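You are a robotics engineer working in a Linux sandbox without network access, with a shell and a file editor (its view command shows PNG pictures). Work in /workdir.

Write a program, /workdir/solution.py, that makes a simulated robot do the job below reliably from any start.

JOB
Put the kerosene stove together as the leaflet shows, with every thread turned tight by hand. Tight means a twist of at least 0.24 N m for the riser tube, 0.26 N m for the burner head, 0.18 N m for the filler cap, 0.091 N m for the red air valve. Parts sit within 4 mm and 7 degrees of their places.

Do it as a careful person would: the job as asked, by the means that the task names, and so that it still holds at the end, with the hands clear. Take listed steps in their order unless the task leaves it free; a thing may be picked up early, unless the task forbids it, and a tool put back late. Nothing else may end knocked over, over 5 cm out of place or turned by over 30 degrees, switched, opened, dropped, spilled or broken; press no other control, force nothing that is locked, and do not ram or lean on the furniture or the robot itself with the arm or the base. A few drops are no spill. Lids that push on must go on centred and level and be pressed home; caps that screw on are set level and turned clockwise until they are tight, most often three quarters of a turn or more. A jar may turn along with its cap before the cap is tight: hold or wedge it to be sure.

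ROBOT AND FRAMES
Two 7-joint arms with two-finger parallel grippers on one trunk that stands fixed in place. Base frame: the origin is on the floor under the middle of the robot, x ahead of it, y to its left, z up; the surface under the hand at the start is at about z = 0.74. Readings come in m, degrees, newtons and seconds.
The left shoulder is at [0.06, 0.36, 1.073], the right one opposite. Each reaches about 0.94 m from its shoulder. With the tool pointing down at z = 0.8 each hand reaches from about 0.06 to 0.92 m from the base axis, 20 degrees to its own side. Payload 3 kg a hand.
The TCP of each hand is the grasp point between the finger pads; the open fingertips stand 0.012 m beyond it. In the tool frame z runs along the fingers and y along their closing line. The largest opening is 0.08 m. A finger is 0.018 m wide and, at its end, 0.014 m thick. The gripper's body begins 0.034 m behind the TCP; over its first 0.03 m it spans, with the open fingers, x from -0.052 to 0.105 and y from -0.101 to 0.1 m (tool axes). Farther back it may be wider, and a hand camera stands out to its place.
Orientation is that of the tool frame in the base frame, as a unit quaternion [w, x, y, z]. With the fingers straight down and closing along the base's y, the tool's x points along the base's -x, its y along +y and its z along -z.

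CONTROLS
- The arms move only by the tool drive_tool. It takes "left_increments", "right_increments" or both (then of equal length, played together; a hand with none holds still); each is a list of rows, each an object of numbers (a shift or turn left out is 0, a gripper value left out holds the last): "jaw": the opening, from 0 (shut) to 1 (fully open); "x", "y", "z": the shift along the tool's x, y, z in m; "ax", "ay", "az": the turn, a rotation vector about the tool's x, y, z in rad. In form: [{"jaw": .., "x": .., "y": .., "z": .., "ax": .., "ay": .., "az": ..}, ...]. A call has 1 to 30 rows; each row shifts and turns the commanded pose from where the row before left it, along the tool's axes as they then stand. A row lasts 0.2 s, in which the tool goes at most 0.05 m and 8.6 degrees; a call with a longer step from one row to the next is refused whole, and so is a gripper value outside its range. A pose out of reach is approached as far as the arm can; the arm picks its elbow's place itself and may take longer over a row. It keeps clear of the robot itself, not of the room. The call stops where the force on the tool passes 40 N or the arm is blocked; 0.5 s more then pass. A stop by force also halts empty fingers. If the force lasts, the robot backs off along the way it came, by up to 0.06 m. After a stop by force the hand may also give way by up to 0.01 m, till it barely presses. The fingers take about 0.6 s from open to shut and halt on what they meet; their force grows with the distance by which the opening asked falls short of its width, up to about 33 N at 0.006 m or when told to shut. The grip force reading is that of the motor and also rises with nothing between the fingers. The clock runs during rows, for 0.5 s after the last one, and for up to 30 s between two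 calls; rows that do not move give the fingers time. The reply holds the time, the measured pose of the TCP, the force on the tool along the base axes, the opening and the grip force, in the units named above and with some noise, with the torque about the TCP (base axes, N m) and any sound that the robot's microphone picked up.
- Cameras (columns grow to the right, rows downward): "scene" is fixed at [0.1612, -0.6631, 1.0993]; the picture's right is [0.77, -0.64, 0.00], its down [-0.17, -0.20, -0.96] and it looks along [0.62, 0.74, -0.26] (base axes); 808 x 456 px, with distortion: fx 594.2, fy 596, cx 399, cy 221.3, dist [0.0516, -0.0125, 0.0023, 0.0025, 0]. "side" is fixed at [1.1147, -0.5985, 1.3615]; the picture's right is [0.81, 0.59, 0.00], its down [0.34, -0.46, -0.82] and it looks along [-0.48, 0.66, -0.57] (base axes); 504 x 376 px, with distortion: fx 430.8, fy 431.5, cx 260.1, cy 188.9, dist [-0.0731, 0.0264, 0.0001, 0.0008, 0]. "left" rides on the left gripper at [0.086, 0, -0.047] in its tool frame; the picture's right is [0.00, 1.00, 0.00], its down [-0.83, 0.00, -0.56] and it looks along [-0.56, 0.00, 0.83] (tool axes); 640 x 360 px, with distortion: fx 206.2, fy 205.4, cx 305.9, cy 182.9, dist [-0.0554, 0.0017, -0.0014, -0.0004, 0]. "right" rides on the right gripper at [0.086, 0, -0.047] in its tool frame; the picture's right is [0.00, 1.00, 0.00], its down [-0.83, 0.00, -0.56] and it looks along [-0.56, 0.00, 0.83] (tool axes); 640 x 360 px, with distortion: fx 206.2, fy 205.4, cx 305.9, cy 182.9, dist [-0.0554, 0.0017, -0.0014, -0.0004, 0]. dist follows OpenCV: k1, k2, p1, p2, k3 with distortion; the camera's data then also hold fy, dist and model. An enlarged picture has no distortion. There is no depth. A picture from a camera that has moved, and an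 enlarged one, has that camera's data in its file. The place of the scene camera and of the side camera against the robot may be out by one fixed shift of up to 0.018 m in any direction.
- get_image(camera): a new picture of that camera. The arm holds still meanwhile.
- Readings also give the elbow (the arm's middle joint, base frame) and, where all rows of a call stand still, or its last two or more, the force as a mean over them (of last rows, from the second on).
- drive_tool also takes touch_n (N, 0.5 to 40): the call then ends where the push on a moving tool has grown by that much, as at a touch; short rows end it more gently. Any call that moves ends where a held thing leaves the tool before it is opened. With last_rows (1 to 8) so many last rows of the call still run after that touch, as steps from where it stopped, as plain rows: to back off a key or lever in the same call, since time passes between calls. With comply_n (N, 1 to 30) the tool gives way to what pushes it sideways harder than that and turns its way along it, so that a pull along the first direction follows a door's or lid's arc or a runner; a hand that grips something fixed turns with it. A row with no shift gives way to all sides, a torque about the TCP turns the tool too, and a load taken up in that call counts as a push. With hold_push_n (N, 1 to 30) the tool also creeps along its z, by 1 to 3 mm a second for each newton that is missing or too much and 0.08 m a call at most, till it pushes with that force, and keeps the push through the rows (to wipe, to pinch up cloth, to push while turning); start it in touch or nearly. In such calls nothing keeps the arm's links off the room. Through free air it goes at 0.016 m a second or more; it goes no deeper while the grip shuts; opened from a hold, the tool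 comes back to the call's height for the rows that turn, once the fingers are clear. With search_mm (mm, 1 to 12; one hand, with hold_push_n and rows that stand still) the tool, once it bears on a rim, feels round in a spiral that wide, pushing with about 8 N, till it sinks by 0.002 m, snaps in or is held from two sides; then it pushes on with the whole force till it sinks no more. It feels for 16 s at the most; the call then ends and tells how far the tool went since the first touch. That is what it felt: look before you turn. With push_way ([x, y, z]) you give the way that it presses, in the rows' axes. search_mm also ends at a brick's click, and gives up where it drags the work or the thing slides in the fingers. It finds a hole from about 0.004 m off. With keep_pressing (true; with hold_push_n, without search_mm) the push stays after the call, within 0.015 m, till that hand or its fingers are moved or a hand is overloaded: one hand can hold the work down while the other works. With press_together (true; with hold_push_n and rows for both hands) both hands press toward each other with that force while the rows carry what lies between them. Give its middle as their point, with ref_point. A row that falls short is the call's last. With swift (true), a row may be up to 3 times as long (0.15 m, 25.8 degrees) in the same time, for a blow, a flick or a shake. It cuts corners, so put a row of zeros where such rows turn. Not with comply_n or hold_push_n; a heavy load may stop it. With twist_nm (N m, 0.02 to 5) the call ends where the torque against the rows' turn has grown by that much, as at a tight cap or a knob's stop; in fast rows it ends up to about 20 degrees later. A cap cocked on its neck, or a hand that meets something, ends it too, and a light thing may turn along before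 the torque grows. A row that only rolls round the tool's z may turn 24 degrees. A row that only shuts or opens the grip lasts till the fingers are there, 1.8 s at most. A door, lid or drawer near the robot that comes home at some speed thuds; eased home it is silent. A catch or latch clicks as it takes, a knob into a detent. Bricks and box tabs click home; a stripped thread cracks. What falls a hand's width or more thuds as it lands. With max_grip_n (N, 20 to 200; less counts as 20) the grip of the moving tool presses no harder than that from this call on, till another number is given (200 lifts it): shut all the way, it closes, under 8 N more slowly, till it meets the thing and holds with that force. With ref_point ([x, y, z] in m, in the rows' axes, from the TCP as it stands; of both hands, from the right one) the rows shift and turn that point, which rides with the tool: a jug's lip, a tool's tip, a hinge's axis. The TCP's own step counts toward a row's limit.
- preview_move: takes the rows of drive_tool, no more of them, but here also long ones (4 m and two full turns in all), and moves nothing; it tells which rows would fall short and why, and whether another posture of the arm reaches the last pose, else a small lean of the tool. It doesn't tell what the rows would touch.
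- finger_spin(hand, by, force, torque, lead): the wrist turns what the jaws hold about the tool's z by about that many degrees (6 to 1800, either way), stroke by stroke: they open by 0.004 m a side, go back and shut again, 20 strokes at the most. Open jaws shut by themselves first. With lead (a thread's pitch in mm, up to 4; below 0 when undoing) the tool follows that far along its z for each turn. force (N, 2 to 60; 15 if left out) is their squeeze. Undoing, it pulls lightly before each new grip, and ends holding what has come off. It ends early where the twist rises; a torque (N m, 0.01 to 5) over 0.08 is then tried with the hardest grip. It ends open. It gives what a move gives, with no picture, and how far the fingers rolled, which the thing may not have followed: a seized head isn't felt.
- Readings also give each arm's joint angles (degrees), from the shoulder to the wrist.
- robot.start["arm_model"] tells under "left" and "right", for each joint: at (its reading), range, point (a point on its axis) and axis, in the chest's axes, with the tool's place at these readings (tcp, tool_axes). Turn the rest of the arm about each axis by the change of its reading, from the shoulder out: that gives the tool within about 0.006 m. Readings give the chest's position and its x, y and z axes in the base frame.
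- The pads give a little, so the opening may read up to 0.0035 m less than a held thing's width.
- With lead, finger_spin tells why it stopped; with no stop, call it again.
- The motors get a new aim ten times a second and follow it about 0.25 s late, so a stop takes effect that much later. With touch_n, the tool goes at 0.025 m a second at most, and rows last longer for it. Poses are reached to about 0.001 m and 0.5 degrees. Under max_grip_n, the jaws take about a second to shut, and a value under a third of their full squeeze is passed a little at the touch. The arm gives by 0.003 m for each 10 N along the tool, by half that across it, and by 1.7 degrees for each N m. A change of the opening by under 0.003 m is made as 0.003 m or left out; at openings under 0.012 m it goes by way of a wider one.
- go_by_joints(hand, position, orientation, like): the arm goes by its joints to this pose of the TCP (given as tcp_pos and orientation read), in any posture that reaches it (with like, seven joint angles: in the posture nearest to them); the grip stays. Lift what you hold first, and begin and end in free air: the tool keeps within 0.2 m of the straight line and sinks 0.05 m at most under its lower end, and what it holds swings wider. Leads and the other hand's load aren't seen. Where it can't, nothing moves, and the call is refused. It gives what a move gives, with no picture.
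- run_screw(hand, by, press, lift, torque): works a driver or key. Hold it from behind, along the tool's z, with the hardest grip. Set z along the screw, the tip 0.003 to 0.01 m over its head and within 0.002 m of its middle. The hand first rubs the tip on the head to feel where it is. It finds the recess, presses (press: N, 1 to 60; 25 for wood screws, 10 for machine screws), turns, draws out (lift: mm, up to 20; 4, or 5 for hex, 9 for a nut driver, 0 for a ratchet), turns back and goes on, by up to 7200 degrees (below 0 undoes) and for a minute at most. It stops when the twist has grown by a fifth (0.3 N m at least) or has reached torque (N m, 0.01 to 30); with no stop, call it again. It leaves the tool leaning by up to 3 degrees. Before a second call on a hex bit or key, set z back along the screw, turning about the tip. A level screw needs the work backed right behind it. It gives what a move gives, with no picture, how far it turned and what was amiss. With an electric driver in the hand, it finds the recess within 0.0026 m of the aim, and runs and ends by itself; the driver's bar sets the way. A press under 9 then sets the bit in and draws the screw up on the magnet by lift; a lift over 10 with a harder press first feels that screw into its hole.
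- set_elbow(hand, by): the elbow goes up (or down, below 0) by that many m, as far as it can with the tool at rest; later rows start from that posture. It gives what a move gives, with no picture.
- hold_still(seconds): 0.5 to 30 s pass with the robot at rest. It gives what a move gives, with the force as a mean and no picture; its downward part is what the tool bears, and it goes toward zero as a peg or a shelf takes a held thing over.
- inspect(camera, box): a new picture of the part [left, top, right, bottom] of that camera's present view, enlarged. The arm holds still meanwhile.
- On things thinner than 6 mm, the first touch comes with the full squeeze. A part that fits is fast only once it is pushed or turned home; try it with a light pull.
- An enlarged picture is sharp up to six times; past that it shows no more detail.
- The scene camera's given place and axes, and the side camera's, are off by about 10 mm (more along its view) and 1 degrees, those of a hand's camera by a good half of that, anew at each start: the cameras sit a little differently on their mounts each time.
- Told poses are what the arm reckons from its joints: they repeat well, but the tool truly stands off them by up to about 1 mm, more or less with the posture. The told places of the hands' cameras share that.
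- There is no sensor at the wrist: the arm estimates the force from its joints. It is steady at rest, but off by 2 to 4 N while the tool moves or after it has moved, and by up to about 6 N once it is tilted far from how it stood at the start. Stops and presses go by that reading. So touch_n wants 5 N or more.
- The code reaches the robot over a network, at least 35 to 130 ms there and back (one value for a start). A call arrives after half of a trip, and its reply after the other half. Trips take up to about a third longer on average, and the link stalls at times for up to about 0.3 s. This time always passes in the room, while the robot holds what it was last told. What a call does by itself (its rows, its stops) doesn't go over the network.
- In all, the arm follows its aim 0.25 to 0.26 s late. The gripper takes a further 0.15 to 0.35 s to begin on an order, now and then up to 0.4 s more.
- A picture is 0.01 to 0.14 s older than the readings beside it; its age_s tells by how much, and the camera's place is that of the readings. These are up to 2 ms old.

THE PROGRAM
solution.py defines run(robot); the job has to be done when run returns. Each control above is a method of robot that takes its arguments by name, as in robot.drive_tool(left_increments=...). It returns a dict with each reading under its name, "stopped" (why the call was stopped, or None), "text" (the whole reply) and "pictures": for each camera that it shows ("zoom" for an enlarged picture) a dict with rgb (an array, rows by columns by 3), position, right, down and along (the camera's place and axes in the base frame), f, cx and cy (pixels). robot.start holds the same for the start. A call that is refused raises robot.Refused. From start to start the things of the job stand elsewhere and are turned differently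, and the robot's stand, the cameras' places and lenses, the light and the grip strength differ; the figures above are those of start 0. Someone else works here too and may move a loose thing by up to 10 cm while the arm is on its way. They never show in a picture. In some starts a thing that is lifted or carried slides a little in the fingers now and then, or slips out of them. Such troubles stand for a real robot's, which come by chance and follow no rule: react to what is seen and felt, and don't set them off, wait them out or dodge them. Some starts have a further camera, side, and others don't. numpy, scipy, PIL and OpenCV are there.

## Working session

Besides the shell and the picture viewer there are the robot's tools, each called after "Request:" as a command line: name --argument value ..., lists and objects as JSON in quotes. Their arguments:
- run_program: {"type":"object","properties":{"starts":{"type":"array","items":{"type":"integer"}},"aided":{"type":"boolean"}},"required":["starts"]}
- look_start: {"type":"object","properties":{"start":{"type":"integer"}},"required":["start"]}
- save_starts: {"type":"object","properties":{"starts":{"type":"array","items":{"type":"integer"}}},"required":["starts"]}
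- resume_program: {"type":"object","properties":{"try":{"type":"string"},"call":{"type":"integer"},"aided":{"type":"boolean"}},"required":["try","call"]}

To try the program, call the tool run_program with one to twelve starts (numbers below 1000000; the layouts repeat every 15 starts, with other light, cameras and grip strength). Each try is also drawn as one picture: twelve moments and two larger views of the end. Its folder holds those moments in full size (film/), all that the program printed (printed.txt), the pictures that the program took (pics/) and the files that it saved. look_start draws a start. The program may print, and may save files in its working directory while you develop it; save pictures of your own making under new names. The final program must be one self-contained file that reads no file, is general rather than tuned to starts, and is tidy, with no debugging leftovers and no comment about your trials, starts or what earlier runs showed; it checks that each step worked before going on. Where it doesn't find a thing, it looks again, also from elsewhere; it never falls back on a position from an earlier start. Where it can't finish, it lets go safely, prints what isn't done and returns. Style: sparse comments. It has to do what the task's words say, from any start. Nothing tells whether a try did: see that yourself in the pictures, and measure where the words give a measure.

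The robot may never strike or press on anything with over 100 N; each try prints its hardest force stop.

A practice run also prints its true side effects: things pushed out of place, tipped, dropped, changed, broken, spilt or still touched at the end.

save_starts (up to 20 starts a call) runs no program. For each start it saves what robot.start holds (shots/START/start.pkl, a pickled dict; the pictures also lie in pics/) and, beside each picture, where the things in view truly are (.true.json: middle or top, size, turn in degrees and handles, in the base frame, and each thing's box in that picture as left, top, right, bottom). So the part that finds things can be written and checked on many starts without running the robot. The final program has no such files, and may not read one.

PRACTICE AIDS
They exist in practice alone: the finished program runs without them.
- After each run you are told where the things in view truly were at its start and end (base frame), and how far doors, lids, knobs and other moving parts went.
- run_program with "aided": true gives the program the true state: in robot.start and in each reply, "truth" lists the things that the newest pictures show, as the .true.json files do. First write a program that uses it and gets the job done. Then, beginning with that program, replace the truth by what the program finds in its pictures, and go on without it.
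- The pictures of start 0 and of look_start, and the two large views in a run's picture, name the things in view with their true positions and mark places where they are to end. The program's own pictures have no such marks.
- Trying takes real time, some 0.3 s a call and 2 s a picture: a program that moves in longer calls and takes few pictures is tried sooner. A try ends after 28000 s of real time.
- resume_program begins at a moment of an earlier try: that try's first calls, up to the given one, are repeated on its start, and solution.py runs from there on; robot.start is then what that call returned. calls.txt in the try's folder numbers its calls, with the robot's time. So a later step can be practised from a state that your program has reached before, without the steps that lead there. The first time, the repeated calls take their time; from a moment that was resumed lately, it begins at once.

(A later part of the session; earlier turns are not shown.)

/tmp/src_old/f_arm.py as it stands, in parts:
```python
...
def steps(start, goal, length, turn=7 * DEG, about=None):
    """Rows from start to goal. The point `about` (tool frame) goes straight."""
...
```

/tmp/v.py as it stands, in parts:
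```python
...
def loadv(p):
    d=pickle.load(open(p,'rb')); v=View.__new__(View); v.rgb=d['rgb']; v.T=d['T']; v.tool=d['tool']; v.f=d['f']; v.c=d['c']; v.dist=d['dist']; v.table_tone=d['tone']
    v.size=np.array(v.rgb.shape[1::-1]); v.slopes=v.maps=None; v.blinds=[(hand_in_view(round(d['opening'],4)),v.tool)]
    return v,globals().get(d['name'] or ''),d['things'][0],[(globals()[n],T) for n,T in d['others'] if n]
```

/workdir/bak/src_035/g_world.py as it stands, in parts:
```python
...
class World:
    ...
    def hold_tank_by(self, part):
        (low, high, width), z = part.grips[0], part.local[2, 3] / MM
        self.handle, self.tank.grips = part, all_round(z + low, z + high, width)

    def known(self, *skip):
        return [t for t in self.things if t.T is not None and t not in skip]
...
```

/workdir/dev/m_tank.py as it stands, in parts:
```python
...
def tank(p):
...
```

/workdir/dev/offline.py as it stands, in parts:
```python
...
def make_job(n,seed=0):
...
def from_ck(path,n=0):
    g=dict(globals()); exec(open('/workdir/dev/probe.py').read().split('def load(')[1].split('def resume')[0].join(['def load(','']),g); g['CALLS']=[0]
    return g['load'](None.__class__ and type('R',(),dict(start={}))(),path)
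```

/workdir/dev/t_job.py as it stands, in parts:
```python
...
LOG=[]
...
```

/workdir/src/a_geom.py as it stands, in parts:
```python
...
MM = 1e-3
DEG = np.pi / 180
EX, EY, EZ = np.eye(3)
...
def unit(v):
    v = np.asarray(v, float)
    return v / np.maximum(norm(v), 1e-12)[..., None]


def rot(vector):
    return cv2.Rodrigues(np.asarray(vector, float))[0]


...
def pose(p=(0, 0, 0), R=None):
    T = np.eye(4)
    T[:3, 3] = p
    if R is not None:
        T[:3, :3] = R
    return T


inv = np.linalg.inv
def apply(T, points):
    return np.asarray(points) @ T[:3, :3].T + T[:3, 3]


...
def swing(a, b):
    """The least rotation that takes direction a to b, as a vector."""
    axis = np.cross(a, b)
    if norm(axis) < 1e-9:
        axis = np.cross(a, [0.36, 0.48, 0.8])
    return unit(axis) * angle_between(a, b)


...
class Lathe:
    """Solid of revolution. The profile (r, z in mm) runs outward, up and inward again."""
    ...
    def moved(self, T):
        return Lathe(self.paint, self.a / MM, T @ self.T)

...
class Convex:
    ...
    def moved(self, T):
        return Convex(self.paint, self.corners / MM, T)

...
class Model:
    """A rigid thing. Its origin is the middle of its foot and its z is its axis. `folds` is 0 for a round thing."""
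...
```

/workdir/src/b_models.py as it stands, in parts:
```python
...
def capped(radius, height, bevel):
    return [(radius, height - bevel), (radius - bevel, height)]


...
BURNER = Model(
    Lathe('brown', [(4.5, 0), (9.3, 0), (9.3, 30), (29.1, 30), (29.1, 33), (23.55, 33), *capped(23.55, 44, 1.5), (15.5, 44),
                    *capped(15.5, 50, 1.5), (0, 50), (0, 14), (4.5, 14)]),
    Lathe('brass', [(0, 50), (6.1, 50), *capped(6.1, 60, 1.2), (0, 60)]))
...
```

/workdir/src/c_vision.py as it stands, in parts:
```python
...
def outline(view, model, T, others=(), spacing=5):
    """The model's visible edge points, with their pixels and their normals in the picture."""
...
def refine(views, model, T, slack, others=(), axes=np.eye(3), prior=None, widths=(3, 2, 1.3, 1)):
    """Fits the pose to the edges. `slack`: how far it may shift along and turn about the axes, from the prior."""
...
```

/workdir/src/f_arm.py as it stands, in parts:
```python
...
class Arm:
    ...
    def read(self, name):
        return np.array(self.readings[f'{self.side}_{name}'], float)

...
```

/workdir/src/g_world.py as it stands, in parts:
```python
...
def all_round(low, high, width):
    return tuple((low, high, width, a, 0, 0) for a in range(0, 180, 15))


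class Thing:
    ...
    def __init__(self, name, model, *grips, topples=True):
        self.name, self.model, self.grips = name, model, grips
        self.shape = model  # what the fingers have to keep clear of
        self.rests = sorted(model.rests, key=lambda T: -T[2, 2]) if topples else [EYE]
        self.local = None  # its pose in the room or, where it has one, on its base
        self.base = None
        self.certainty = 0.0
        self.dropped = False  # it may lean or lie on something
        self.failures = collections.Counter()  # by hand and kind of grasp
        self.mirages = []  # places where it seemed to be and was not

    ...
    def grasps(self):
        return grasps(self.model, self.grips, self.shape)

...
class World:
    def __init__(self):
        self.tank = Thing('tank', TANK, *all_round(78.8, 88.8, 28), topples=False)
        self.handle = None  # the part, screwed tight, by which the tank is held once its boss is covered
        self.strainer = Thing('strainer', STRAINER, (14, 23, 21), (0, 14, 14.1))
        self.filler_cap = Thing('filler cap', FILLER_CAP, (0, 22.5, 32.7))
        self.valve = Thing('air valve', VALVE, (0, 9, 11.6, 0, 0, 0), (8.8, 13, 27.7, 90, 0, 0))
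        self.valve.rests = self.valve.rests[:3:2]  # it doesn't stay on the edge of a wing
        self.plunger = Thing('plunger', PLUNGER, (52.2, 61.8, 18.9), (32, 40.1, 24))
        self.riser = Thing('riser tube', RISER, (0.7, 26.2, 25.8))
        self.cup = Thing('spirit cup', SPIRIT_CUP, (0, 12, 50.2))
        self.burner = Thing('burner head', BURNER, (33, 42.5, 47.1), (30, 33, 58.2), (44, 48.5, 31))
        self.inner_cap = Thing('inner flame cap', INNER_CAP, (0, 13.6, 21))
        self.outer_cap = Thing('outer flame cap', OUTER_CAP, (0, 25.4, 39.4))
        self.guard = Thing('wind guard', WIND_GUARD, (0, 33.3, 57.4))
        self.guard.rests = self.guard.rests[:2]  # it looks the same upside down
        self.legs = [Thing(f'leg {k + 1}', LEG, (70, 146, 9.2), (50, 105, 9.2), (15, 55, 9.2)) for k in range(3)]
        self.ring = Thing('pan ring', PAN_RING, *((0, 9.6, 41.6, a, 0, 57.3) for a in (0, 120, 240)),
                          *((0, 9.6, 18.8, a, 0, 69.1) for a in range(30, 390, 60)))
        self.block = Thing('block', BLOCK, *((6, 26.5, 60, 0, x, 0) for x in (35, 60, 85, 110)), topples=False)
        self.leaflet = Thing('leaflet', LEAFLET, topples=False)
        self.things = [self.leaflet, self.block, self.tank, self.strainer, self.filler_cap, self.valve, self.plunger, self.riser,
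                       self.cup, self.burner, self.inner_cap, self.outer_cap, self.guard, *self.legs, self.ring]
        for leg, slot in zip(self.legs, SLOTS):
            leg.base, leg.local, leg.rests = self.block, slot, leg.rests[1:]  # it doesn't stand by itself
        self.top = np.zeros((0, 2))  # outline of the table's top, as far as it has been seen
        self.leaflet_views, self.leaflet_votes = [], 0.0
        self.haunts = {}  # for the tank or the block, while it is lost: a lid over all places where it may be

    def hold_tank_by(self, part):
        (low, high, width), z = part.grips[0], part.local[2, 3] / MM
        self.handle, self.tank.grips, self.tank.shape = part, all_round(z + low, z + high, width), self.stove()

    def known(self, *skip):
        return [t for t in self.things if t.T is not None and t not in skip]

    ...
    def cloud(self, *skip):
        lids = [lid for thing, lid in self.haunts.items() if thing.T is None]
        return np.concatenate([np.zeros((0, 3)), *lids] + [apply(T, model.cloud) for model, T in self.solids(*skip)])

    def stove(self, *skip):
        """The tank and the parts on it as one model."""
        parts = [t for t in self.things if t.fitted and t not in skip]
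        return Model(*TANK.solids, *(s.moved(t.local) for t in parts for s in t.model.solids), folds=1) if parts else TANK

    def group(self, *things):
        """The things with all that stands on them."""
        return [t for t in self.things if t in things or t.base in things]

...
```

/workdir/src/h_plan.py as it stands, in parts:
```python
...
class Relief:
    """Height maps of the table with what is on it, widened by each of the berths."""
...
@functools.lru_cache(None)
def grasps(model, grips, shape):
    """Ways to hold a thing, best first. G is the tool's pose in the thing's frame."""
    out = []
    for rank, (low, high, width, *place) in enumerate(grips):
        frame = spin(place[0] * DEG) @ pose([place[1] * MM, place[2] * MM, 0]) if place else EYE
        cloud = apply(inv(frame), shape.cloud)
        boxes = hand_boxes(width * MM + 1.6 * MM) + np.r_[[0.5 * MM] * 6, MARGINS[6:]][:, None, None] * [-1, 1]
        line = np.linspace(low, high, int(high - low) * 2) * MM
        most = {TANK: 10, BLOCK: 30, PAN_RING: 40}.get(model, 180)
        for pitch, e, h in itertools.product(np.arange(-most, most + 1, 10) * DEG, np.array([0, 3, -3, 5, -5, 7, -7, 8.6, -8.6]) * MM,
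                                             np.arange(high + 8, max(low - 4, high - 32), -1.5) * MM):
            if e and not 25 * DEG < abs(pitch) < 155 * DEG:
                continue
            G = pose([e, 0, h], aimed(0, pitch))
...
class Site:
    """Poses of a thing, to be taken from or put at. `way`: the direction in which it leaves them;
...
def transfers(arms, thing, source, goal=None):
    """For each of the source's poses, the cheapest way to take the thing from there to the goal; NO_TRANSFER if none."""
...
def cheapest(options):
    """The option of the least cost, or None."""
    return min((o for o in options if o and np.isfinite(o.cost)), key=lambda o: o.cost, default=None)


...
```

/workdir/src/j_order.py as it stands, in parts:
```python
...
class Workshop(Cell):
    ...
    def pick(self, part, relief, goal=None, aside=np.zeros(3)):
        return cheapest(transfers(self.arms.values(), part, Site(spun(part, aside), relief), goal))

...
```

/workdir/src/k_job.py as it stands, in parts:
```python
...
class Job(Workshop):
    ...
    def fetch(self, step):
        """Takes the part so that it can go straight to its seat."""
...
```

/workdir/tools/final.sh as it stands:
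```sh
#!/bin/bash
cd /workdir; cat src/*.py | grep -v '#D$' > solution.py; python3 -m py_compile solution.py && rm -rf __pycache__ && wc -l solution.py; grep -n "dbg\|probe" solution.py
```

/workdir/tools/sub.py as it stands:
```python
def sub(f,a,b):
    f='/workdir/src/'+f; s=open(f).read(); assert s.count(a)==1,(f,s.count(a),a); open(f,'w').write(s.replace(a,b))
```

```bash
cd /workdir && grep -n "def from_ck" -A22 dev/offline.py; cat > /tmp/t1.py <<'EOF'
__name__='x'
exec(open('/workdir/dev/t_job.py').read())
import builtins; P=builtins.print
job=make_job(4,0); w=job.world
for part in job.steps:
    st=job.steps[part]; part.base=w.tank; part.local=st.seat
    if part in (w.riser,w.burner):
        t0=time.time(); w.hold_tank_by(part); g=w.tank.grasps
        P(part.name,len(g),round(time.time()-t0,1),[(round(x.cost,2),round(x.pitch/DEG),round(x.G[2,3]/MM,1)) for x in g[:40:8]], sorted({round(x.G[2,3]/MM,1) for x in g}))
    if part in (w.burner,w.outer_cap,w.riser):
        src=Site([w.tank.T],Relief(w.cloud(w.tank,w.handle)))
        tr=cheapest(transfers(job.arms.values(),w.tank,src)); P(part.name, tr and (tr.cost,tr.grasp.G[:3,3]/MM,tr.grasp.pitch/DEG))
    if part is w.outer_cap: break
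EOF
python3 /tmp/t1.py
```

```text
30:def from_ck(path,n=0):
31-    g=dict(globals()); exec(open('/workdir/dev/probe.py').read().split('def load(')[1].split('def resume')[0].join(['def load(','']),g); g['CALLS']=[0]
32-    return g['load'](None.__class__ and type('R',(),dict(start={}))(),path)
riser tube 760 0.2 [(np.float64(0.29), 0, np.float64(109.7)), (np.float64(0.29), 0, np.float64(109.7)), (np.float64(0.3), 0, np.float64(108.2)), (np.float64(0.3), 0, np.float64(108.2)), (np.float64(0.3), 0, np.float64(111.2))] [np.float64(102.2), np.float64(103.7), np.float64(105.2), np.float64(106.7), np.float64(108.2), np.float64(109.7), np.float64(111.2), np.float64(112.7), np.float64(114.2), np.float64(115.7), np.float64(117.2), np.float64(118.7), np.float64(120.2), np.float64(121.7)]
riser tube (np.float64(0.2924139680184758), array([  0. ,   0. , 109.7]), np.float64(0.0))
burner head 312 0.1 [(np.float64(0.45), 0, np.float64(161.1)), (np.float64(0.45), 0, np.float64(161.1)), (np.float64(0.45), 0, np.float64(161.1)), (np.float64(0.5), 0, np.float64(162.6)), (np.float64(0.5), 0, np.float64(162.6))] [np.float64(161.1), np.float64(162.6), np.float64(164.1), np.float64(165.6), np.float64(167.1)]
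burner head (np.float64(0.4525202926048014), array([  0. ,   0. , 161.1]), np.float64(0.0))
outer flame cap (np.float64(1.2525297721275064), array([  0. ,   0. , 161.1]), np.float64(0.0))
```

```bash
cd /workdir && sed -n '/^class Lathe/,/^def fingers/p' src/a_geom.py | head -170
```

```text
class Lathe:
    """Solid of revolution. The profile (r, z in mm) runs outward, up and inward again."""

    def __init__(self, paint, profile, T=EYE):
        self.paint, self.T = paint, T
        self.a = np.array(profile, float) * MM
        self.b = np.roll(self.a, -1, 0)
        step = self.b - self.a
        self.length = norm(step)
        self.n = unit(step[:, ::-1] * [1, -1])
        self.real = self.a[:, 0] + self.b[:, 0] > 0
        z = self.a[:, 1]
        self.centre = apply(T, EZ * (z.min() + z.max()) / 2)
        self.radius = np.hypot(self.a[:, 0].max(), np.ptp(z) / 2)
        self.corners = apply(T, np.concatenate([revolve(self.a, np.full(len(z), k * np.pi / 2)) for k in range(4)]))

    def moved(self, T):
        return Lathe(self.paint, self.a / MM, T @ self.T)

    def edges(self, eye, step):
        """Points, tangents and outward directions of the creases and outlines that face the eye."""
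        eye = apply(inv(self.T), eye)
        count = np.where(self.a[:, 0] > 0, np.clip(self.a[:, 0] * 2 * np.pi / step, 12, 160), 0).astype(int)
        i = np.repeat(np.arange(len(count)), count)
        phi = np.concatenate([np.arange(n) * 2 * np.pi / max(n, 1) for n in count])
        points, before, after = (revolve(v, phi) for v in (self.a[i], self.n[i - 1], self.n[i]))
        front = [((eye - points) * n).sum(1) > 0 for n in (before, after)]
        sharp = (before * after).sum(1) < np.cos(24 * DEG)
        keep = (front[0] != front[1]) | (front[0] & sharp)
        rims = points, revolve(np.array([[1.0, 0.0]]), phi + np.pi / 2), unit(before + after), keep

        j = np.flatnonzero(self.real & (np.abs(self.n[:, 0]) > 0.05))
        count = np.clip(np.round(self.length[j] / step), 1, 60).astype(int)
        along = np.concatenate([(np.arange(n) + 0.5) / n for n in count])[:, None]
        j = np.repeat(j, count)
        a, n, d = self.a[j], self.n[j], (self.b - self.a)[j]
        cos = (n[:, 0] * a[:, 0] - n[:, 1] * (eye[2] - a[:, 1])) / (n[:, 0] * max(norm(eye[:2]), 1e-9))
        sides = []
        for sign in (-1, 1):
            phi = heading(eye) + sign * np.arccos(np.clip(cos, -1, 1))
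            sides.append((revolve(a + along * d, phi), unit(revolve(d, phi)), revolve(n, phi), np.abs(cos) < 1))
        points, tangents, outward, keep = map(np.concatenate, zip(rims, *sides))
        R = self.T[:3, :3]
        return apply(self.T, points), tangents @ R.T, outward @ R.T, keep

    def hit(self, origins, rays):
        """Distance along each ray to the surface, infinite where it misses."""
        o, d = apply(inv(self.T), origins), rays @ self.T[:3, :3]
        a, span = self.a[self.real], (self.b - self.a)[self.real]
        dz = np.where(np.abs(span[:, 1]) < 2e-6, 2e-6, span[:, 1])
        slope, z = span[:, 0] / dz, o[:, 2:] - a[:, 1]
        r, dr = a[:, 0] + slope * z, slope * d[:, 2:]
        A = (d[:, :2] ** 2).sum(1)[:, None] - dr ** 2
        B = (o[:, :2] * d[:, :2]).sum(1)[:, None] - r * dr
        C = (o[:, :2] ** 2).sum(1)[:, None] - r ** 2
        best = np.full(len(o), np.inf)
        with np.errstate(all='ignore'):
            root = np.sqrt(B * B - A * C)
            for t in ((-B - root) / A, (-B + root) / A):
                part = (z + t * d[:, 2:]) / dz
                best = np.minimum(best, np.where((t > 0) & (part >= 0) & (part <= 1), t, np.inf).min(1))
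        return best

    def cloud(self, step):
        out = []
        for a, b, length in zip(self.a[self.real], self.b[self.real], self.length[self.real]):
            for p in np.linspace(a, b, int(length / step) + 1, endpoint=False):
                out.append(revolve(p[None], np.linspace(0, 2 * np.pi, int(p[0] * 2 * np.pi / step) + 4)[:-1]))
        return apply(self.T, np.concatenate(out))


def revolve(rz, phi):
    return np.stack([rz[:, 0] * np.cos(phi), rz[:, 0] * np.sin(phi), rz[:, 1] + 0 * phi], 1)


class Convex:
    """Convex solid round some corners (mm)."""

    def __init__(self, paint, corners, T=EYE):
        self.paint = paint
        self.corners = apply(T, np.array(corners, float) * MM)
        self.hull = ConvexHull(self.corners)
        self.planes = self.hull.equations
        self.creases = sorted((*sorted(np.delete(self.hull.simplices[i], k)), i, j)
                              for i, row in enumerate(self.hull.neighbors) for k, j in enumerate(row)
                              if i < j and self.planes[i, :3] @ self.planes[j, :3] < 0.99)
        self.centre = self.corners.mean(0)
        self.radius = norm(self.corners - self.centre).max()

    def moved(self, T):
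        return Convex(self.paint, self.corners / MM, T)

    def edges(self, eye, step):
        p, q, i, j = np.array(self.creases).T
        count = np.clip(np.round(norm(self.corners[q] - self.corners[p]) / step), 1, 60).astype(int)
        along = np.concatenate([(np.arange(n) + 0.5) / n for n in count])[:, None]
        p, q, i, j = (np.repeat(v, count) for v in (p, q, i, j))
        d = self.corners[q] - self.corners[p]
        front = self.planes[:, :3] @ eye + self.planes[:, 3] > 0
        return self.corners[p] + along * d, unit(d), unit(self.planes[i, :3] + self.planes[j, :3]), front[i] | front[j]

    def hit(self, origins, rays):
        rate, height = rays @ self.planes[:, :3].T, origins @ self.planes[:, :3].T + self.planes[:, 3]
        t = -height / np.where(np.abs(rate) < 1e-12, 1e-12, rate)
        enter, leave = np.where(rate < 0, t, -np.inf).max(1), np.where(rate >= 0, t, np.inf).min(1)
        return np.where((enter < leave) & (leave > 0), np.maximum(enter, 0), np.inf)

    def cloud(self, step):
        out = []
        for triangle in self.corners[self.hull.simplices]:
            n = int(norm(triangle - np.roll(triangle, 1, 0)).max() / step) + 1
            out.append(np.array([(i, j, n - i - j) for i in range(n + 1) for j in range(n + 1 - i)]) / n @ triangle)
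        return thin(np.concatenate(out), step * 0.7)


def block(paint, xs, ys, zs, T=EYE):
    return Convex(paint, list(itertools.product(xs, ys, zs)), T)


def thin(points, step):
    return points[np.unique(np.round(points / step).astype(int), axis=0, return_index=True)[1]]


class Model:
    """A rigid thing. Its origin is the middle of its foot and its z is its axis. `folds` is 0 for a round thing."""

    def __init__(self, *solids, folds=0):
        self.solids, self.folds = solids, folds
        self.corners = np.concatenate([s.corners for s in solids])
        self.low, self.high = self.corners.min(0), self.corners.max(0)
        self.centre = (self.low + self.high) / 2 * ([1, 1, 1] if folds == 1 else EZ)
        self.radius = norm(self.corners - self.centre).max()

    def edges(self, eye, step):
        return map(np.concatenate, zip(*(s.edges(eye, step) for s in self.solids)))

    def hit(self, origins, rays):
        """For each ray the distance to the model and the number of the solid that it meets."""
        origins = np.broadcast_to(origins, rays.shape)
        distance, which = np.full(len(rays), np.inf), np.full(len(rays), -1)
        some = np.flatnonzero(norm(np.cross(self.centre - origins, rays)) < 1.1 * self.radius)
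        for k, solid in enumerate(self.solids if len(some) else ()):
            near = some[norm(np.cross(solid.centre - origins[some], rays[some])) < solid.radius]
            if len(near):
                t = solid.hit(origins[near], rays[near])
                closer = t < distance[near]
                distance[near[closer]], which[near[closer]] = t[closer], k
        return distance, which

    def cloud(self):
        step = float(np.clip(self.radius / 20, 2.5 * MM, 9 * MM))
        return thin(np.concatenate([s.cloud(step) for s in self.solids]), 0.7 * step)

    def tipping(self):
        """The tilt at which it topples from its foot."""
        return np.arctan2(norm(self.corners[self.corners[:, 2] < 0.1 * MM, :2]).max(), self.cloud[:, 2].mean())

    def rests(self):
        """The poses in which it can lie on a level top, upright first."""
        out = [EYE]
        for side in [EYE, spin(np.pi / 2)][:1 + (self.folds == 2)]:
            hull, weight = ConvexHull(apply(side, self.corners)[:, 1:]), self.cloud.mean(0)[1:]
            for ends, (ny, nz, offset) in zip(hull.points[hull.simplices], hull.equations):
                along = (ends - weight) @ [nz, -ny]
                if ny < 1e-6 and nz > -0.9 and np.ptp(along) > 0.3 * self.radius and along.min() < 2 * MM and along.max() > -2 * MM:
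                    out.append(pose(-offset * EZ, rot(EX * np.arccos(np.clip(-nz, -1, 1)))) @ side)
        return out
```

```bash
cd /workdir && cat > /tmp/e2.py <<'EOF'
exec(open('tools/sub.py').read())
sub('g_world.py', """        self.shape = model  # what the fingers have to keep clear of
""", """        self.fixtures = ()  # models of what is fast on it, in its frame
""")
sub('g_world.py', "grasps(self.model, self.grips, self.shape)", "grasps(self.model, self.grips, *self.fixtures)")
sub('g_world.py', """        self.handle, self.tank.grips, self.tank.shape = part, all_round(z + low, z + high, width), self.stove()
""", """        self.handle, self.tank.grips = part, all_round(z + low, z + high, width)
        self.tank.fixtures += (Model(*(s.moved(part.local) for s in part.model.solids)),)
""")
sub('h_plan.py', "def grasps(model, grips, shape):", "def grasps(model, grips, *fixtures):")
sub('h_plan.py', "cloud = apply(inv(frame), shape.cloud)", "cloud = apply(inv(frame), np.concatenate([m.cloud for m in (model, *fixtures)]))")
EOF
python3 /tmp/e2.py; python3 /tmp/t1.py | sed 's/np.float64//g'
cat > /tmp/t2.py <<'EOF'
__name__='x'
exec(open('/workdir/dev/t_job.py').read())
import builtins; P=builtins.print
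job=from_ck('/workdir/runs/035_start106/ck/757.pkl'); w=job.world
for t in w.things:
    t.fixtures=()
P([(t.name,(t.middle/MM).round().tolist()) for t in w.known() if not t.fitted], w.burner.T)
b=w.burner
for name,ign in (('none',[]),('tank',w.group(w.tank)),('block',w.group(w.block)),('both',w.group(w.tank,w.block)),('all',w.known(w.leaflet)),('all+leaflet',w.known())):
    tr=job.pick(b,Relief(w.cloud(b,*ign))); P(name,tr and (tr.cost,tr.arm.side,tr.grasp.pitch/DEG,tr.grasp.width))
EOF
python3 /tmp/t2.py
```

```text
riser tube 972 0.2 [((0.29), 0, (109.7)), ((0.29), 0, (109.7)), ((0.29), 0, (109.7)), ((0.3), 0, (108.2)), ((0.3), 0, (108.2))] [(102.2), (103.7), (105.2), (106.7), (108.2), (109.7), (111.2), (112.7), (114.2), (115.7), (117.2), (118.7), (120.2), (121.7)]
riser tube ((0.2924139680184758), array([  0. ,   0. , 109.7]), (0.0))
burner head 168 0.1 [((0.57), 0, (164.1)), ((0.57), 0, (164.1)), ((0.57), 0, (164.1)), ((0.77), 0, (165.6)), ((0.77), 0, (165.6))] [(164.1), (165.6), (167.1)]
burner head ((0.574983140790833), array([  0. ,   0. , 164.1]), (0.0))
outer flame cap ((0.814983140790833), array([  0. ,   0. , 164.1]), (0.0))
[('leaflet', [1079.0, -1.0, 873.0]), ('block', [857.0, -345.0, 754.0]), ('tank', [671.0, -30.0, 799.0]), ('inner flame cap', [589.0, -223.0, 747.0]), ('outer flame cap', [657.0, -271.0, 751.0]), ('wind guard', [734.0, -200.0, 755.0]), ('leg 1', [885.0, -249.0, 829.0]), ('leg 2', [873.0, -292.0, 829.0]), ('leg 3', [860.0, -335.0, 829.0]), ('pan ring', [791.0, 304.0, 747.0])] NoneTraceback (most recent call last):
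  File "/tmp/t2.py", line 10, in <module>
    tr=job.pick(b,Relief(w.cloud(b,*ign))); P(name,tr and (tr.cost,tr.arm.side,tr.grasp.pitch/DEG,tr.grasp.width))
  File "/workdir/src/j_order.py", line 56, in pick
    return cheapest(transfers(self.arms.values(), part, Site(spun(part, aside), relief), goal))
                                                             ~~~~^^^^^^^^^^^^^
  File "/workdir/src/h_plan.py", line 152, in spun
    T = shifted(thing.T, aside + EZ * max(thing.sunk, 0))
                                          ^^^^^^^^^^
  File "/workdir/src/g_world.py", line 90, in sunk
    return TABLE - apply(self.T, self.model.cloud)[:, 2].min()
                   ~~~~~^^^^^^^^^^^^^^^^^^^^^^^^^^
  File "/workdir/src/a_geom.py", line 54, in apply
    return np.asarray(points) @ T[:3, :3].T + T[:3, 3]
                                ~^^^^^^^^
TypeError: 'NoneType' object is not subscriptable
```

```bash
cd /workdir && cat > /tmp/t2.py <<'EOF'
__name__='x'
exec(open('/workdir/dev/t_job.py').read())
import builtins; P=builtins.print
job=from_ck('/workdir/runs/035_start106/ck/757.pkl'); w=job.world
for t in w.things:
    t.fixtures=()
b=w.burner
b.T=pose(np.array([902.7,-90,787.3])*MM, rot(swing(EZ,unit(np.array([.4,.56,-.73])))))
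for name,ign in (('none',[]),('tank',w.group(w.tank)),('block',w.group(w.block)),('both',w.group(w.tank,w.block)),('all',w.known(w.leaflet)),('all+leaflet',w.known())):
    tr=job.pick(b,Relief(w.cloud(b,*ign))); P(name,tr and (tr.cost,tr.arm.side,tr.grasp.pitch/DEG,tr.grasp.width))
EOF
python3 /tmp/t2.py
```

```text
none None
tank None
block None
both None
all None
all+leaflet None
```

```bash
cd /workdir && cat /tmp/v.py; sed -n 1,60p dev/rec.py
```

```text
exec(open('/workdir/tools/lib.py').read())
def loadv(p):
    d=pickle.load(open(p,'rb')); v=View.__new__(View); v.rgb=d['rgb']; v.T=d['T']; v.tool=d['tool']; v.f=d['f']; v.c=d['c']; v.dist=d['dist']; v.table_tone=d['tone']
    v.size=np.array(v.rgb.shape[1::-1]); v.slopes=v.maps=None; v.blinds=[(hand_in_view(round(d['opening'],4)),v.tool)]
    return v,globals().get(d['name'] or ''),d['things'][0],[(globals()[n],T) for n,T in d['others'] if n]


# dev: log and overlays
import pickle, time, os, re
np.set_printoptions(precision=2,suppress=True,linewidth=200,legacy='1.25')
CALLS=[0]; CLOCK=[0]; T0=time.time(); NV=[0]
_call=Arm.call
def _count(self,control,**k):
    r=_call(self,control,**k); CALLS[0]+=1; CLOCK[0]=r.get('clock',CLOCK[0]); return r
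Arm.call=_count
def dbg(*a,view=None):
    tag=''
    if view:
        v,things,others=view; NV[0]+=1; tag=f'[v{NV[0]}]'; os.makedirs('v',exist_ok=True)
        im=(255*(v.rgb[:,:,::-1]/255.)**0.75).astype('uint8')
        for m,T in things:
            for u,w in outline(v,m,T,others,7)[1]: cv2.circle(im,(int(round(u*4)),int(round(w*4))),4,(255,0,255),-1,cv2.LINE_AA,2)
        cv2.imwrite(f'v/{NV[0]}.jpg',im)
        with open(f'v/{NV[0]}.pkl','wb') as f: pickle.dump(dict(rgb=v.rgb,T=v.T,tool=v.tool,f=v.f,c=v.c,dist=v.dist,tone=v.table_tone,things=[T for m,T in things],others=[(MODELNAME(m),T) for m,T in others],name=MODELNAME(things[0][0]),opening=OPEN[0]),f)
    with open('log.txt','a') as f: print(re.sub(r' +',' ',' '.join(map(str,(f'#{CALLS[0]} {CLOCK[0]:.0f}s/{time.time()-T0:.0f}',*a,tag)))).replace('[ ','[').replace('array',''),file=f)
MODELNAME=lambda m: next((k for k,v in globals().items() if v is m),None)
OPEN=[0]
_view=Arm.view
def _rec(self,p): OPEN[0]=self.opening; return _view(self,p)
Arm.view=_rec
TRUE={}; TN={'tank':'stove tank','strainer':'fuel strainer','plunger':'pump plunger','spirit cup':'copper spirit cup','air valve':'red air valve'}
_call2=Arm.call
def _truth(self,control,**k):
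    r=_call2(self,control,**k); seen={}
    for t in r.get('truth') or []: seen.setdefault(t['name'],[]).append((*np.round(np.array(t['centre'])*1000).astype(int).tolist(),t['tilt']))
    TRUE.update(seen); return r
Arm.call=_truth
TRUTH=lambda t: TRUE.get('stove leg' if t.name.startswith('leg') else TN.get(t.name,t.name))
```

```bash
cd /workdir && cat > /tmp/t3.py <<'EOF'
exec(open('/tmp/v.py').read())
dbg=lambda *a,**k:None
def B(z0,r1): return Model(
    Lathe('brown', [(4.5, 0), (9.3, 0), (9.3, z0), (r1, 30), (29.1, 30), (29.1, 33), (23.55, 33), *capped(23.55, 44, 1.5), (15.5, 44),
                    *capped(15.5, 50, 1.5), (0, 50), (0, 14), (4.5, 14)]),
    Lathe('brass', [(0, 50), (6.1, 50), *capped(6.1, 60, 1.2), (0, 60)]))
res={}
for p in ('79','81','83'):
    v,m,T,o=loadv(f'runs/035_start106/v/{p}.pkl')
    for z0 in (18,20,21,22,23,24,25):
        for r1 in (20,21,22,23,24):
            T2,e=refine([v],B(z0,r1),T,[3*MM]*3+[.03]*3,o); res.setdefault((z0,r1),[]).append(round(e,2))
    print(p,refine([v],BURNER,T,[3*MM]*3+[.03]*3,o)[1])
best=sorted(res,key=lambda k:-sum(res[k]))[:6]; print([(k,res[k]) for k in best])
v,m,T,o=loadv('runs/035_start106/v/79.pkl'); M=B(*best[0]); T2,e=refine([v],M,T,[3*MM]*3+[.03]*3,o)
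im=(255*(v.rgb[:,:,::-1]/255.)**0.6).astype('uint8'); im=cv2.resize(im,None,fx=2,fy=2)
for u,w in outline(v,M,T2,o,7)[1]: cv2.circle(im,(int(u*2),int(w*2)),1,(255,0,255),-1)
cv2.imwrite('view/m.png',im); print(M.tipping/DEG,BURNER.tipping/DEG,[np.arccos(r[2,2])/DEG for r in M.rests],[np.arccos(r[2,2])/DEG for r in BURNER.rests])
EOF
python3 /tmp/t3.py | sed 's/np.float64//g'
```

```text
79 0.5566966142714526
81 0.7076889192601765
83 0.7030812588504947
[((20, 22), [0.64, 0.76, 0.75]), ((21, 22), [0.61, 0.76, 0.75]), ((22, 22), [0.6, 0.76, 0.76]), ((23, 22), [0.59, 0.76, 0.75]), ((24, 22), [0.59, 0.75, 0.75]), ((18, 22), [0.59, 0.75, 0.74])]
16.388697345875308 16.18534368409956 [(0.0), (56.5751888173962), (180.0), (136.98683962723283)] [(0.0), (56.5751888173962), (180.0), (136.98683962723283)]
```

```bash
cd /workdir && cat > /tmp/e3.py <<'EOF'
exec(open('tools/sub.py').read())
sub('b_models.py', """    Lathe('brown', [(4.5, 0), (9.3, 0), (9.3, 30), (29.1, 30), (29.1, 33), (23.55, 33), *capped(23.55, 44, 1.5), (15.5, 44),
                    *capped(15.5, 50, 1.5), (0, 50), (0, 14), (4.5, 14)]),""", """    Lathe('brown', [(4.5, 0), (9.3, 0), (9.3, 20), (22, 30), (29.1, 30), (29.1, 33), (23.55, 33), *capped(23.55, 44, 1.5),
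                    (15.5, 44), *capped(15.5, 50, 1.5), (0, 50), (0, 14), (4.5, 14)]),""")
sub('g_world.py', "(33, 42.5, 47.1), (30, 33, 58.2), (44, 48.5, 31))", "(33, 42.5, 47.1), (30, 33, 58.2), (44, 48.5, 31), (0, 20, 18.6))")
EOF
python3 /tmp/e3.py; cat >> /tmp/t2.py <<'EOF'
LOG.clear()
try:
    tr=job.fetch(job.steps[b]); P('fetched',tr.cost,tr.grasp.pitch/DEG,tr.grasp.width)
except Mishap as m: P('MISHAP',m)
P(LOG)
EOF
python3 /tmp/t2.py; cat tools/par.sh; cat dev/t_drop.py | head -40
```

```text
none (np.float64(8.984936305170475), 'right', np.float64(180.0), 0.018600000000000002)
tank (np.float64(4.420683694477814), 'right', np.float64(140.0), 0.018600000000000002)
block (np.float64(8.593780567298374), 'right', np.float64(160.0), 0.018600000000000002)
both (np.float64(4.420683694477814), 'right', np.float64(140.0), 0.018600000000000002)
all (np.float64(4.420683694477814), 'right', np.float64(140.0), 0.018600000000000002)
all+leaflet (np.float64(4.420683694477814), 'right', np.float64(140.0), 0.018600000000000002)
fetched 0.6423745363596807 0.0 0.0471
['relay burner head r22.0 to [0.61 0.21] tilt 137', 'relay burner head l3.9 to [0.64 0.28] tilt 67']
#!/bin/bash
# par.sh script args...: runs the script on two cores, half of the arguments each
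export OMP_NUM_THREADS=1 OPENBLAS_NUM_THREADS=1; s=$1; shift; A=(); B=(); i=0
for x in "$@"; do if ((i++%2)); then B+=($x); else A+=($x); fi; done
timeout ${TMO:-550} python3 $s "${A[@]}" > /tmp/a.txt 2>&1 & timeout ${TMO:-550} python3 $s "${B[@]}" > /tmp/b.txt 2>&1; wait; cat /tmp/a.txt /tmp/b.txt
# offline: drops the part of a step somewhere on the table and sees whether the planner copes
__name__='x'; exec(open('/workdir/dev/t_job.py').read())
def cks(run):
    out={}
    for p in sorted(glob.glob(f'/workdir/runs/032_start{run}/ck/*.pkl'),key=lambda p:int(p.split('/')[-1][:-4])):
        tag=pickle.load(open(p,'rb'))['tag']
        if tag.startswith('carry_out'): out[tag[10:]]=p
    return out
def case(seed):
    rng=np.random.default_rng(seed); run=87+seed%12; C=cks(run); name=list(C)[(seed//12*5+seed)%len(C)]
    job=from_ck(C[name]); w=job.world; step=next(s for s in job.steps.values() if s.part.name==name); part=step.part
    if part.T is None: return None
    a,b=part.middle,job.seat(step)[:3,3]; part.base=None; tree=cKDTree(w.cloud(part))
    rests=[r for r in part.rests if part is not w.ring or r[2,2]>.9]
    for k in range(500):
        p=(a+(b-a)*rng.uniform(0.2,1)+rng.normal(0,.06,3))*[1,1,0]; R=spin(rng.uniform(0,6.28))@rests[rng.integers(len(rests))]
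        T=shifted(R,p-apply(R,part.model.centre)*[1,1,0]+EZ*TABLE); P=apply(T,part.model.cloud)
        if tree.query(P)[0].min()>3*MM and not within(P,w.solids(part)).any() and p[0]>.56 and P[:,0].max()<w.leaflet.T[0,3]-.02: break
    part.T=T; part.dropped=True
    return job,step,f'{seed} r{run} {name} at {(p[:2]/MM).round()} tilt {np.arccos(np.clip(T[2,2],-1,1))/DEG:.0f} tank {norm(p[:2]-w.tank.T[:2,3])/MM:.0f}'
if len(sys.argv)>1 and sys.argv[0].endswith('t_drop.py'):
  for seed in map(int,sys.argv[1:]):
    c=case(seed)
    if c:
        job,step,text=c; LOG.clear(); t0=time.time(); Job.tighten=lambda *a:None
        ok=_p(job,job.carry_out,step,tries=1) and _p(job,job.return_block,tries=1)
        print('ok  ' if ok else 'FAIL',text,f'{time.time()-t0:.0f}s','; '.join(LOG),flush=True)
```

```bash
cd /workdir && python3 - <<'EOF'
s=open('dev/offline.py').read()
if 'Thing.fixtures' not in s: open('dev/offline.py','a').write("\nThing.fixtures=()\n")
EOF
TMO=300 tools/par.sh dev/t_job.py 0 2 7 8 | cut -c1-420
```

```text
0 OK 30 relay riser tube r8.6 to [ 0.65 -0.53] tilt 90; (air valve 2.0/-90); make way plunger [block]; shift block [822, -273] [807, -378] 0 []; shift block [807, -378] [822, -273] 0 []; (riser tube 1.7/50); (spirit cup 2.0/-20); (outer flame cap 1.6/0); (pan ring 1.6/0)
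7 OK 29 make way riser tube [tank]; shift tank [750, 183] [780, 153] 35 []; relay riser tube r3.1 to [ 0.63 -0.09] tilt 10; make way burner head [block]; shift block [820, -95] [820, -20] -35 []; relay burner head r3.6 to [ 0.78 -0.33] tilt 0; shift block [820, -20] [820, -95] 35 []; (air valve 1.9/-90); (spirit cup 1.5/-30); (pan ring 1.6/0)
2 OK 32 relay air valve l4.3 to [0.77 0.28] tilt 90; (air valve 1.8/-90); relay riser tube l3.7 to [0.63 0.26] tilt 10; (pan ring 1.6/0)
8 OK 21 shift tank [800, 68] [740, 83] 35 []; (air valve 1.9/-80); relay riser tube l4.3 to [0.64 0.38] tilt 90; (riser tube 1.9/40); (burner head 3.2/40); (pan ring 1.6/0)
```

```bash
cd /workdir && cat src/a_geom.py | sed -n 1,112p; cat src/e_kin.py
```

```text
"""Assembles the kerosene stove in the order of its leaflet.

Every part has a 3-D model. The hand cameras are calibrated on the fingers, parts are found by
colour and measured by fitting their models to the edges in enlarged pictures. Grasps and paths
are chosen with a model of the arms and of the things on the table.
"""
import collections
import contextlib
import functools
import itertools

import cv2
import numpy as np
from scipy.spatial import ConvexHull, cKDTree
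from scipy.spatial.transform import Rotation

MM = 1e-3
DEG = np.pi / 180
EX, EY, EZ = np.eye(3)
EYE = np.eye(4)


# ---------------------------------------------------------------- poses

def norm(v):
    return np.linalg.norm(v, axis=-1)


def unit(v):
    v = np.asarray(v, float)
    return v / np.maximum(norm(v), 1e-12)[..., None]


def rot(vector):
    return cv2.Rodrigues(np.asarray(vector, float))[0]


def rotvec(R):
    return Rotation.from_matrix(R).as_rotvec()


def pose(p=(0, 0, 0), R=None):
    T = np.eye(4)
    T[:3, 3] = p
    if R is not None:
        T[:3, :3] = R
    return T


inv = np.linalg.inv


def apply(T, points):
    return np.asarray(points) @ T[:3, :3].T + T[:3, 3]


def shifted(T, by):
    T = np.array(T)
    T[..., :3, 3] += by
    return T


def turned(T, vector, about):
    R = rot(vector)
    return pose(about + R @ (T[:3, 3] - about), R @ T[:3, :3])


def between(start, goal, count, about=np.zeros(3)):
    """Poses from start to goal in so many steps. The point `about` goes straight."""
    w = rotvec(start[:3, :3].T @ goal[:3, :3])
    a, b = apply(start, about), apply(goal, about)
    return np.array([pose(a + (b - a) * s, start[:3, :3] @ rot(w * s)) for s in np.linspace(0, 1, count + 1)]) @ pose(-about)


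def spin(angle):
    return pose(R=rot(EZ * angle))


def spun_like(T, other):
    """T, turned about its own z to come nearest to the other pose."""
    R = T[:3, :3].T @ other[:3, :3]
    return T @ spin(np.arctan2(R[1, 0] - R[0, 1], R[0, 0] + R[1, 1]))


def lift(z):
    return pose(EZ * z)


def angle_between(a, b):
    return np.arctan2(norm(np.cross(a, b)), np.dot(a, b))


def swing(a, b):
    """The least rotation that takes direction a to b, as a vector."""
    axis = np.cross(a, b)
    if norm(axis) < 1e-9:
        axis = np.cross(a, [0.36, 0.48, 0.8])
    return unit(axis) * angle_between(a, b)


def heading(v):
    return np.arctan2(v[1], v[0])


def bearing(angle):
    return np.array([np.cos(angle), np.sin(angle), 0.0])


def wrap(angle, period=2 * np.pi):
    return (angle + period / 2) % period - period / 2




# ---------------------------------------------------------------- the arm's kinematics

DOWN = np.diag([-1.0, 1.0, -1.0])
EASY_POSTURE = np.array([0, 35, 0, 90, 0, 60, -45]) * DEG
POSTURE_WEIGHT = np.array([0.0, 0.0, 1.0, 0.0, 0.5, 0.0, 0.0])

# balls that fill the forearm: from the wrist toward the elbow, along the wrist's axis, toward the hand, and their radius
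FOREARM = np.array([(0, -10, 0, 44), (0, 35, 0, 44), (0, 85, 0, 44), (0, 0, 44, 44), (55, 88, 0, 38), (110, 78, 0, 38),
                    (165, 50, 0, 46), (215, 10, 0, 54), (270, 0, 0, 56), (330, 0, 0, 62)]) * MM
UNDERSIDE = np.array([np.sin(a) * bearing(b) - np.cos(a) * EZ for a, n in ((0, 1), (0.7, 7), (1.4, 11))
                      for b in np.arange(n) * 2 * np.pi / n])


def aimed(yaw, pitch=0.0):
    """Tool axes, fingers down. The camera faces `yaw`; a positive pitch leans the fingers that way."""
    return rot(EZ * yaw) @ DOWN @ rot(-EY * pitch)


class Chain:
    """The joints of one arm. All methods take many postures at once."""

    def __init__(self, told, chest):
        self.zero = np.array(told['at']) * DEG
        self.points = apply(chest, told['point'])
        self.axes = unit(told['axis']) @ chest[:3, :3].T
        self.tool = chest @ pose(told['tcp'], Rotation.from_matrix(np.array(told['tool_axes']).T).as_matrix())
        self.low, self.high = np.array(told['range']).T * DEG + np.array([[4 * DEG], [-4 * DEG]])
        self.low[[3, 5]] = np.maximum(self.low[[3, 5]], [29 * DEG, 12 * DEG])  # stay off the stretched elbow and wrist
        self.shoulder = self.points[1]

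    def may_reach(self, goals):
        """A quick test by the length of the arm."""
        wrist = apply(inv(self.tool), self.points[4])
        shoulder = np.einsum('...ji,...j->...i', goals[..., :3, :3], self.shoulder - goals[..., :3, 3])
        span = np.hypot(norm(shoulder[..., :2]) - norm(wrist[:2]), shoulder[..., 2] - wrist[2])
        return span < norm(self.points[[1, 4]] - self.points[3]).sum()

    def forward(self, q):
        """Tool poses, and the points and axes of the joints."""
        R, p = np.tile(np.eye(3), (len(q), 1, 1)), np.zeros((len(q), 3))
        points, axes = [], []
        for k, (point, axis) in enumerate(zip(self.points, self.axes)):
            points.append(p + R @ point)
            axes.append(R @ axis)
            K, a = np.cross(np.eye(3), axis), (q[:, k] - self.zero[k])[:, None, None]
            R = R @ (np.eye(3) + np.sin(a) * K + (1 - np.cos(a)) * (K @ K))
            p = points[-1] - R @ point
        T = np.tile(EYE, (len(q), 1, 1))
        T[:, :3, :3], T[:, :3, 3] = R, p
        return T @ self.tool, np.stack(points, 1), np.stack(axes, 1)

    def forearm(self, q):
        """Points on the underside of the forearm and the wrist."""
        _, points, axes = self.forward(q)
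        inward = -np.sign(self.shoulder[1])  # the arms are mirror images
        frame = np.stack([axes[:, 4], inward * axes[:, 5], np.cross(axes[:, 5], axes[:, 6])], 1)
        frame[:, ::2] *= np.sign(((points[:, 3::3] - points[:, 5:6]) * frame[:, ::2]).sum(2, keepdims=True))
        centres = points[:, 5:6] + FOREARM[:, :3] @ frame
        return (centres[:, :, None] + FOREARM[:, 3, None, None] * UNDERSIDE).reshape(len(q), -1, 3)

    def follow(self, goals, q, rounds=25, ease=0.0):
        """Postures near q that reach the goals, and whether they do."""
        q = np.array(q)
        for k in range(rounds + 1):
            T, points, axes = self.forward(q)
            miss = np.c_[goals[:, :3, 3] - T[:, :3, 3], 0.3 * rotvec(goals[:, :3, :3] @ T[:, :3, :3].transpose(0, 2, 1))]
            if k == rounds or (not ease and np.abs(miss).max() < 0.05 * MM):
                return q, norm(miss) < 0.7 * MM
            J = np.concatenate([np.cross(axes, T[:, None, :3, 3] - points), 0.3 * axes], 2)
            miss *= np.minimum(1, 0.1 / np.maximum(norm(miss), 1e-9))[:, None]
            crowded = np.maximum(self.low + 0.3 - q, 0) - np.maximum(q - self.high + 0.3, 0)
            wish = (POSTURE_WEIGHT * (EASY_POSTURE - q) + 6 * crowded) * ease * (k < rounds - 8)
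            free = np.ones_like(q)
            for _ in range(2):
                Jf = J * free[..., None]
                rest = miss - np.einsum('nji,nj->ni', Jf, wish)
                push = np.linalg.solve(Jf.transpose(0, 2, 1) @ Jf + 1e-4 * np.eye(6), rest[..., None])
                step = (Jf @ push)[..., 0] + wish * free
                free = free * ~(((q <= self.low) & (step < 0)) | ((q >= self.high) & (step > 0)))
            q = np.clip(q + step * np.minimum(1, 0.35 / np.maximum(np.abs(step).max(1), 1e-9))[:, None], self.low, self.high)

    def solve(self, goals):
        """Easy postures for the goals, and whether they reach them."""
        goals = np.asarray(goals)
        q = np.tile(EASY_POSTURE, (len(goals), 1))
        wrist = goals[:, :3, 3] - 0.2 * goals[:, :3, 2] - self.shoulder
        ahead = self.forward(q[:1])[0][0, :3, 3] - self.shoulder
        q[:, 0] += np.sign(self.axes[0, 2]) * wrap(heading(wrist.T) - heading(ahead))
        T, _, axes = self.forward(q)
        twist = Rotation.from_matrix(T[:, :3, :3].transpose(0, 2, 1) @ goals[:, :3, :3]).as_quat()
        q[:, 6] += wrap(2 * np.arctan2(twist[:, 2], twist[:, 3])) * np.sign(axes[0, 6] @ T[0, :3, 2])
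        return self.follow(goals, np.clip(q, self.low, self.high), 32, 0.15)

    def strain(self, q):
        """Zero for a comfortable posture, about one at a joint's end."""
        slack = np.minimum(q - self.low, self.high - q)
        return (np.maximum(1 - slack / (22 * DEG), 0) ** 2).sum(-1)
```

```bash
cd /workdir && cp -r src bak/src_036 && tools/final.sh; python3 -m pyflakes solution.py 2>/dev/null | head; grep -n "print(" solution.py
```

```text
2502 solution.py
2120:            print(f'Mishap: {mishap}.')
2464:                print(f'Mishap: {mishap}.')
2494:            print('The block is not back in its place.')
2502:    print('Not done: ' + ', '.join(undone) + '.' if undone else 'The stove is put together.')
```

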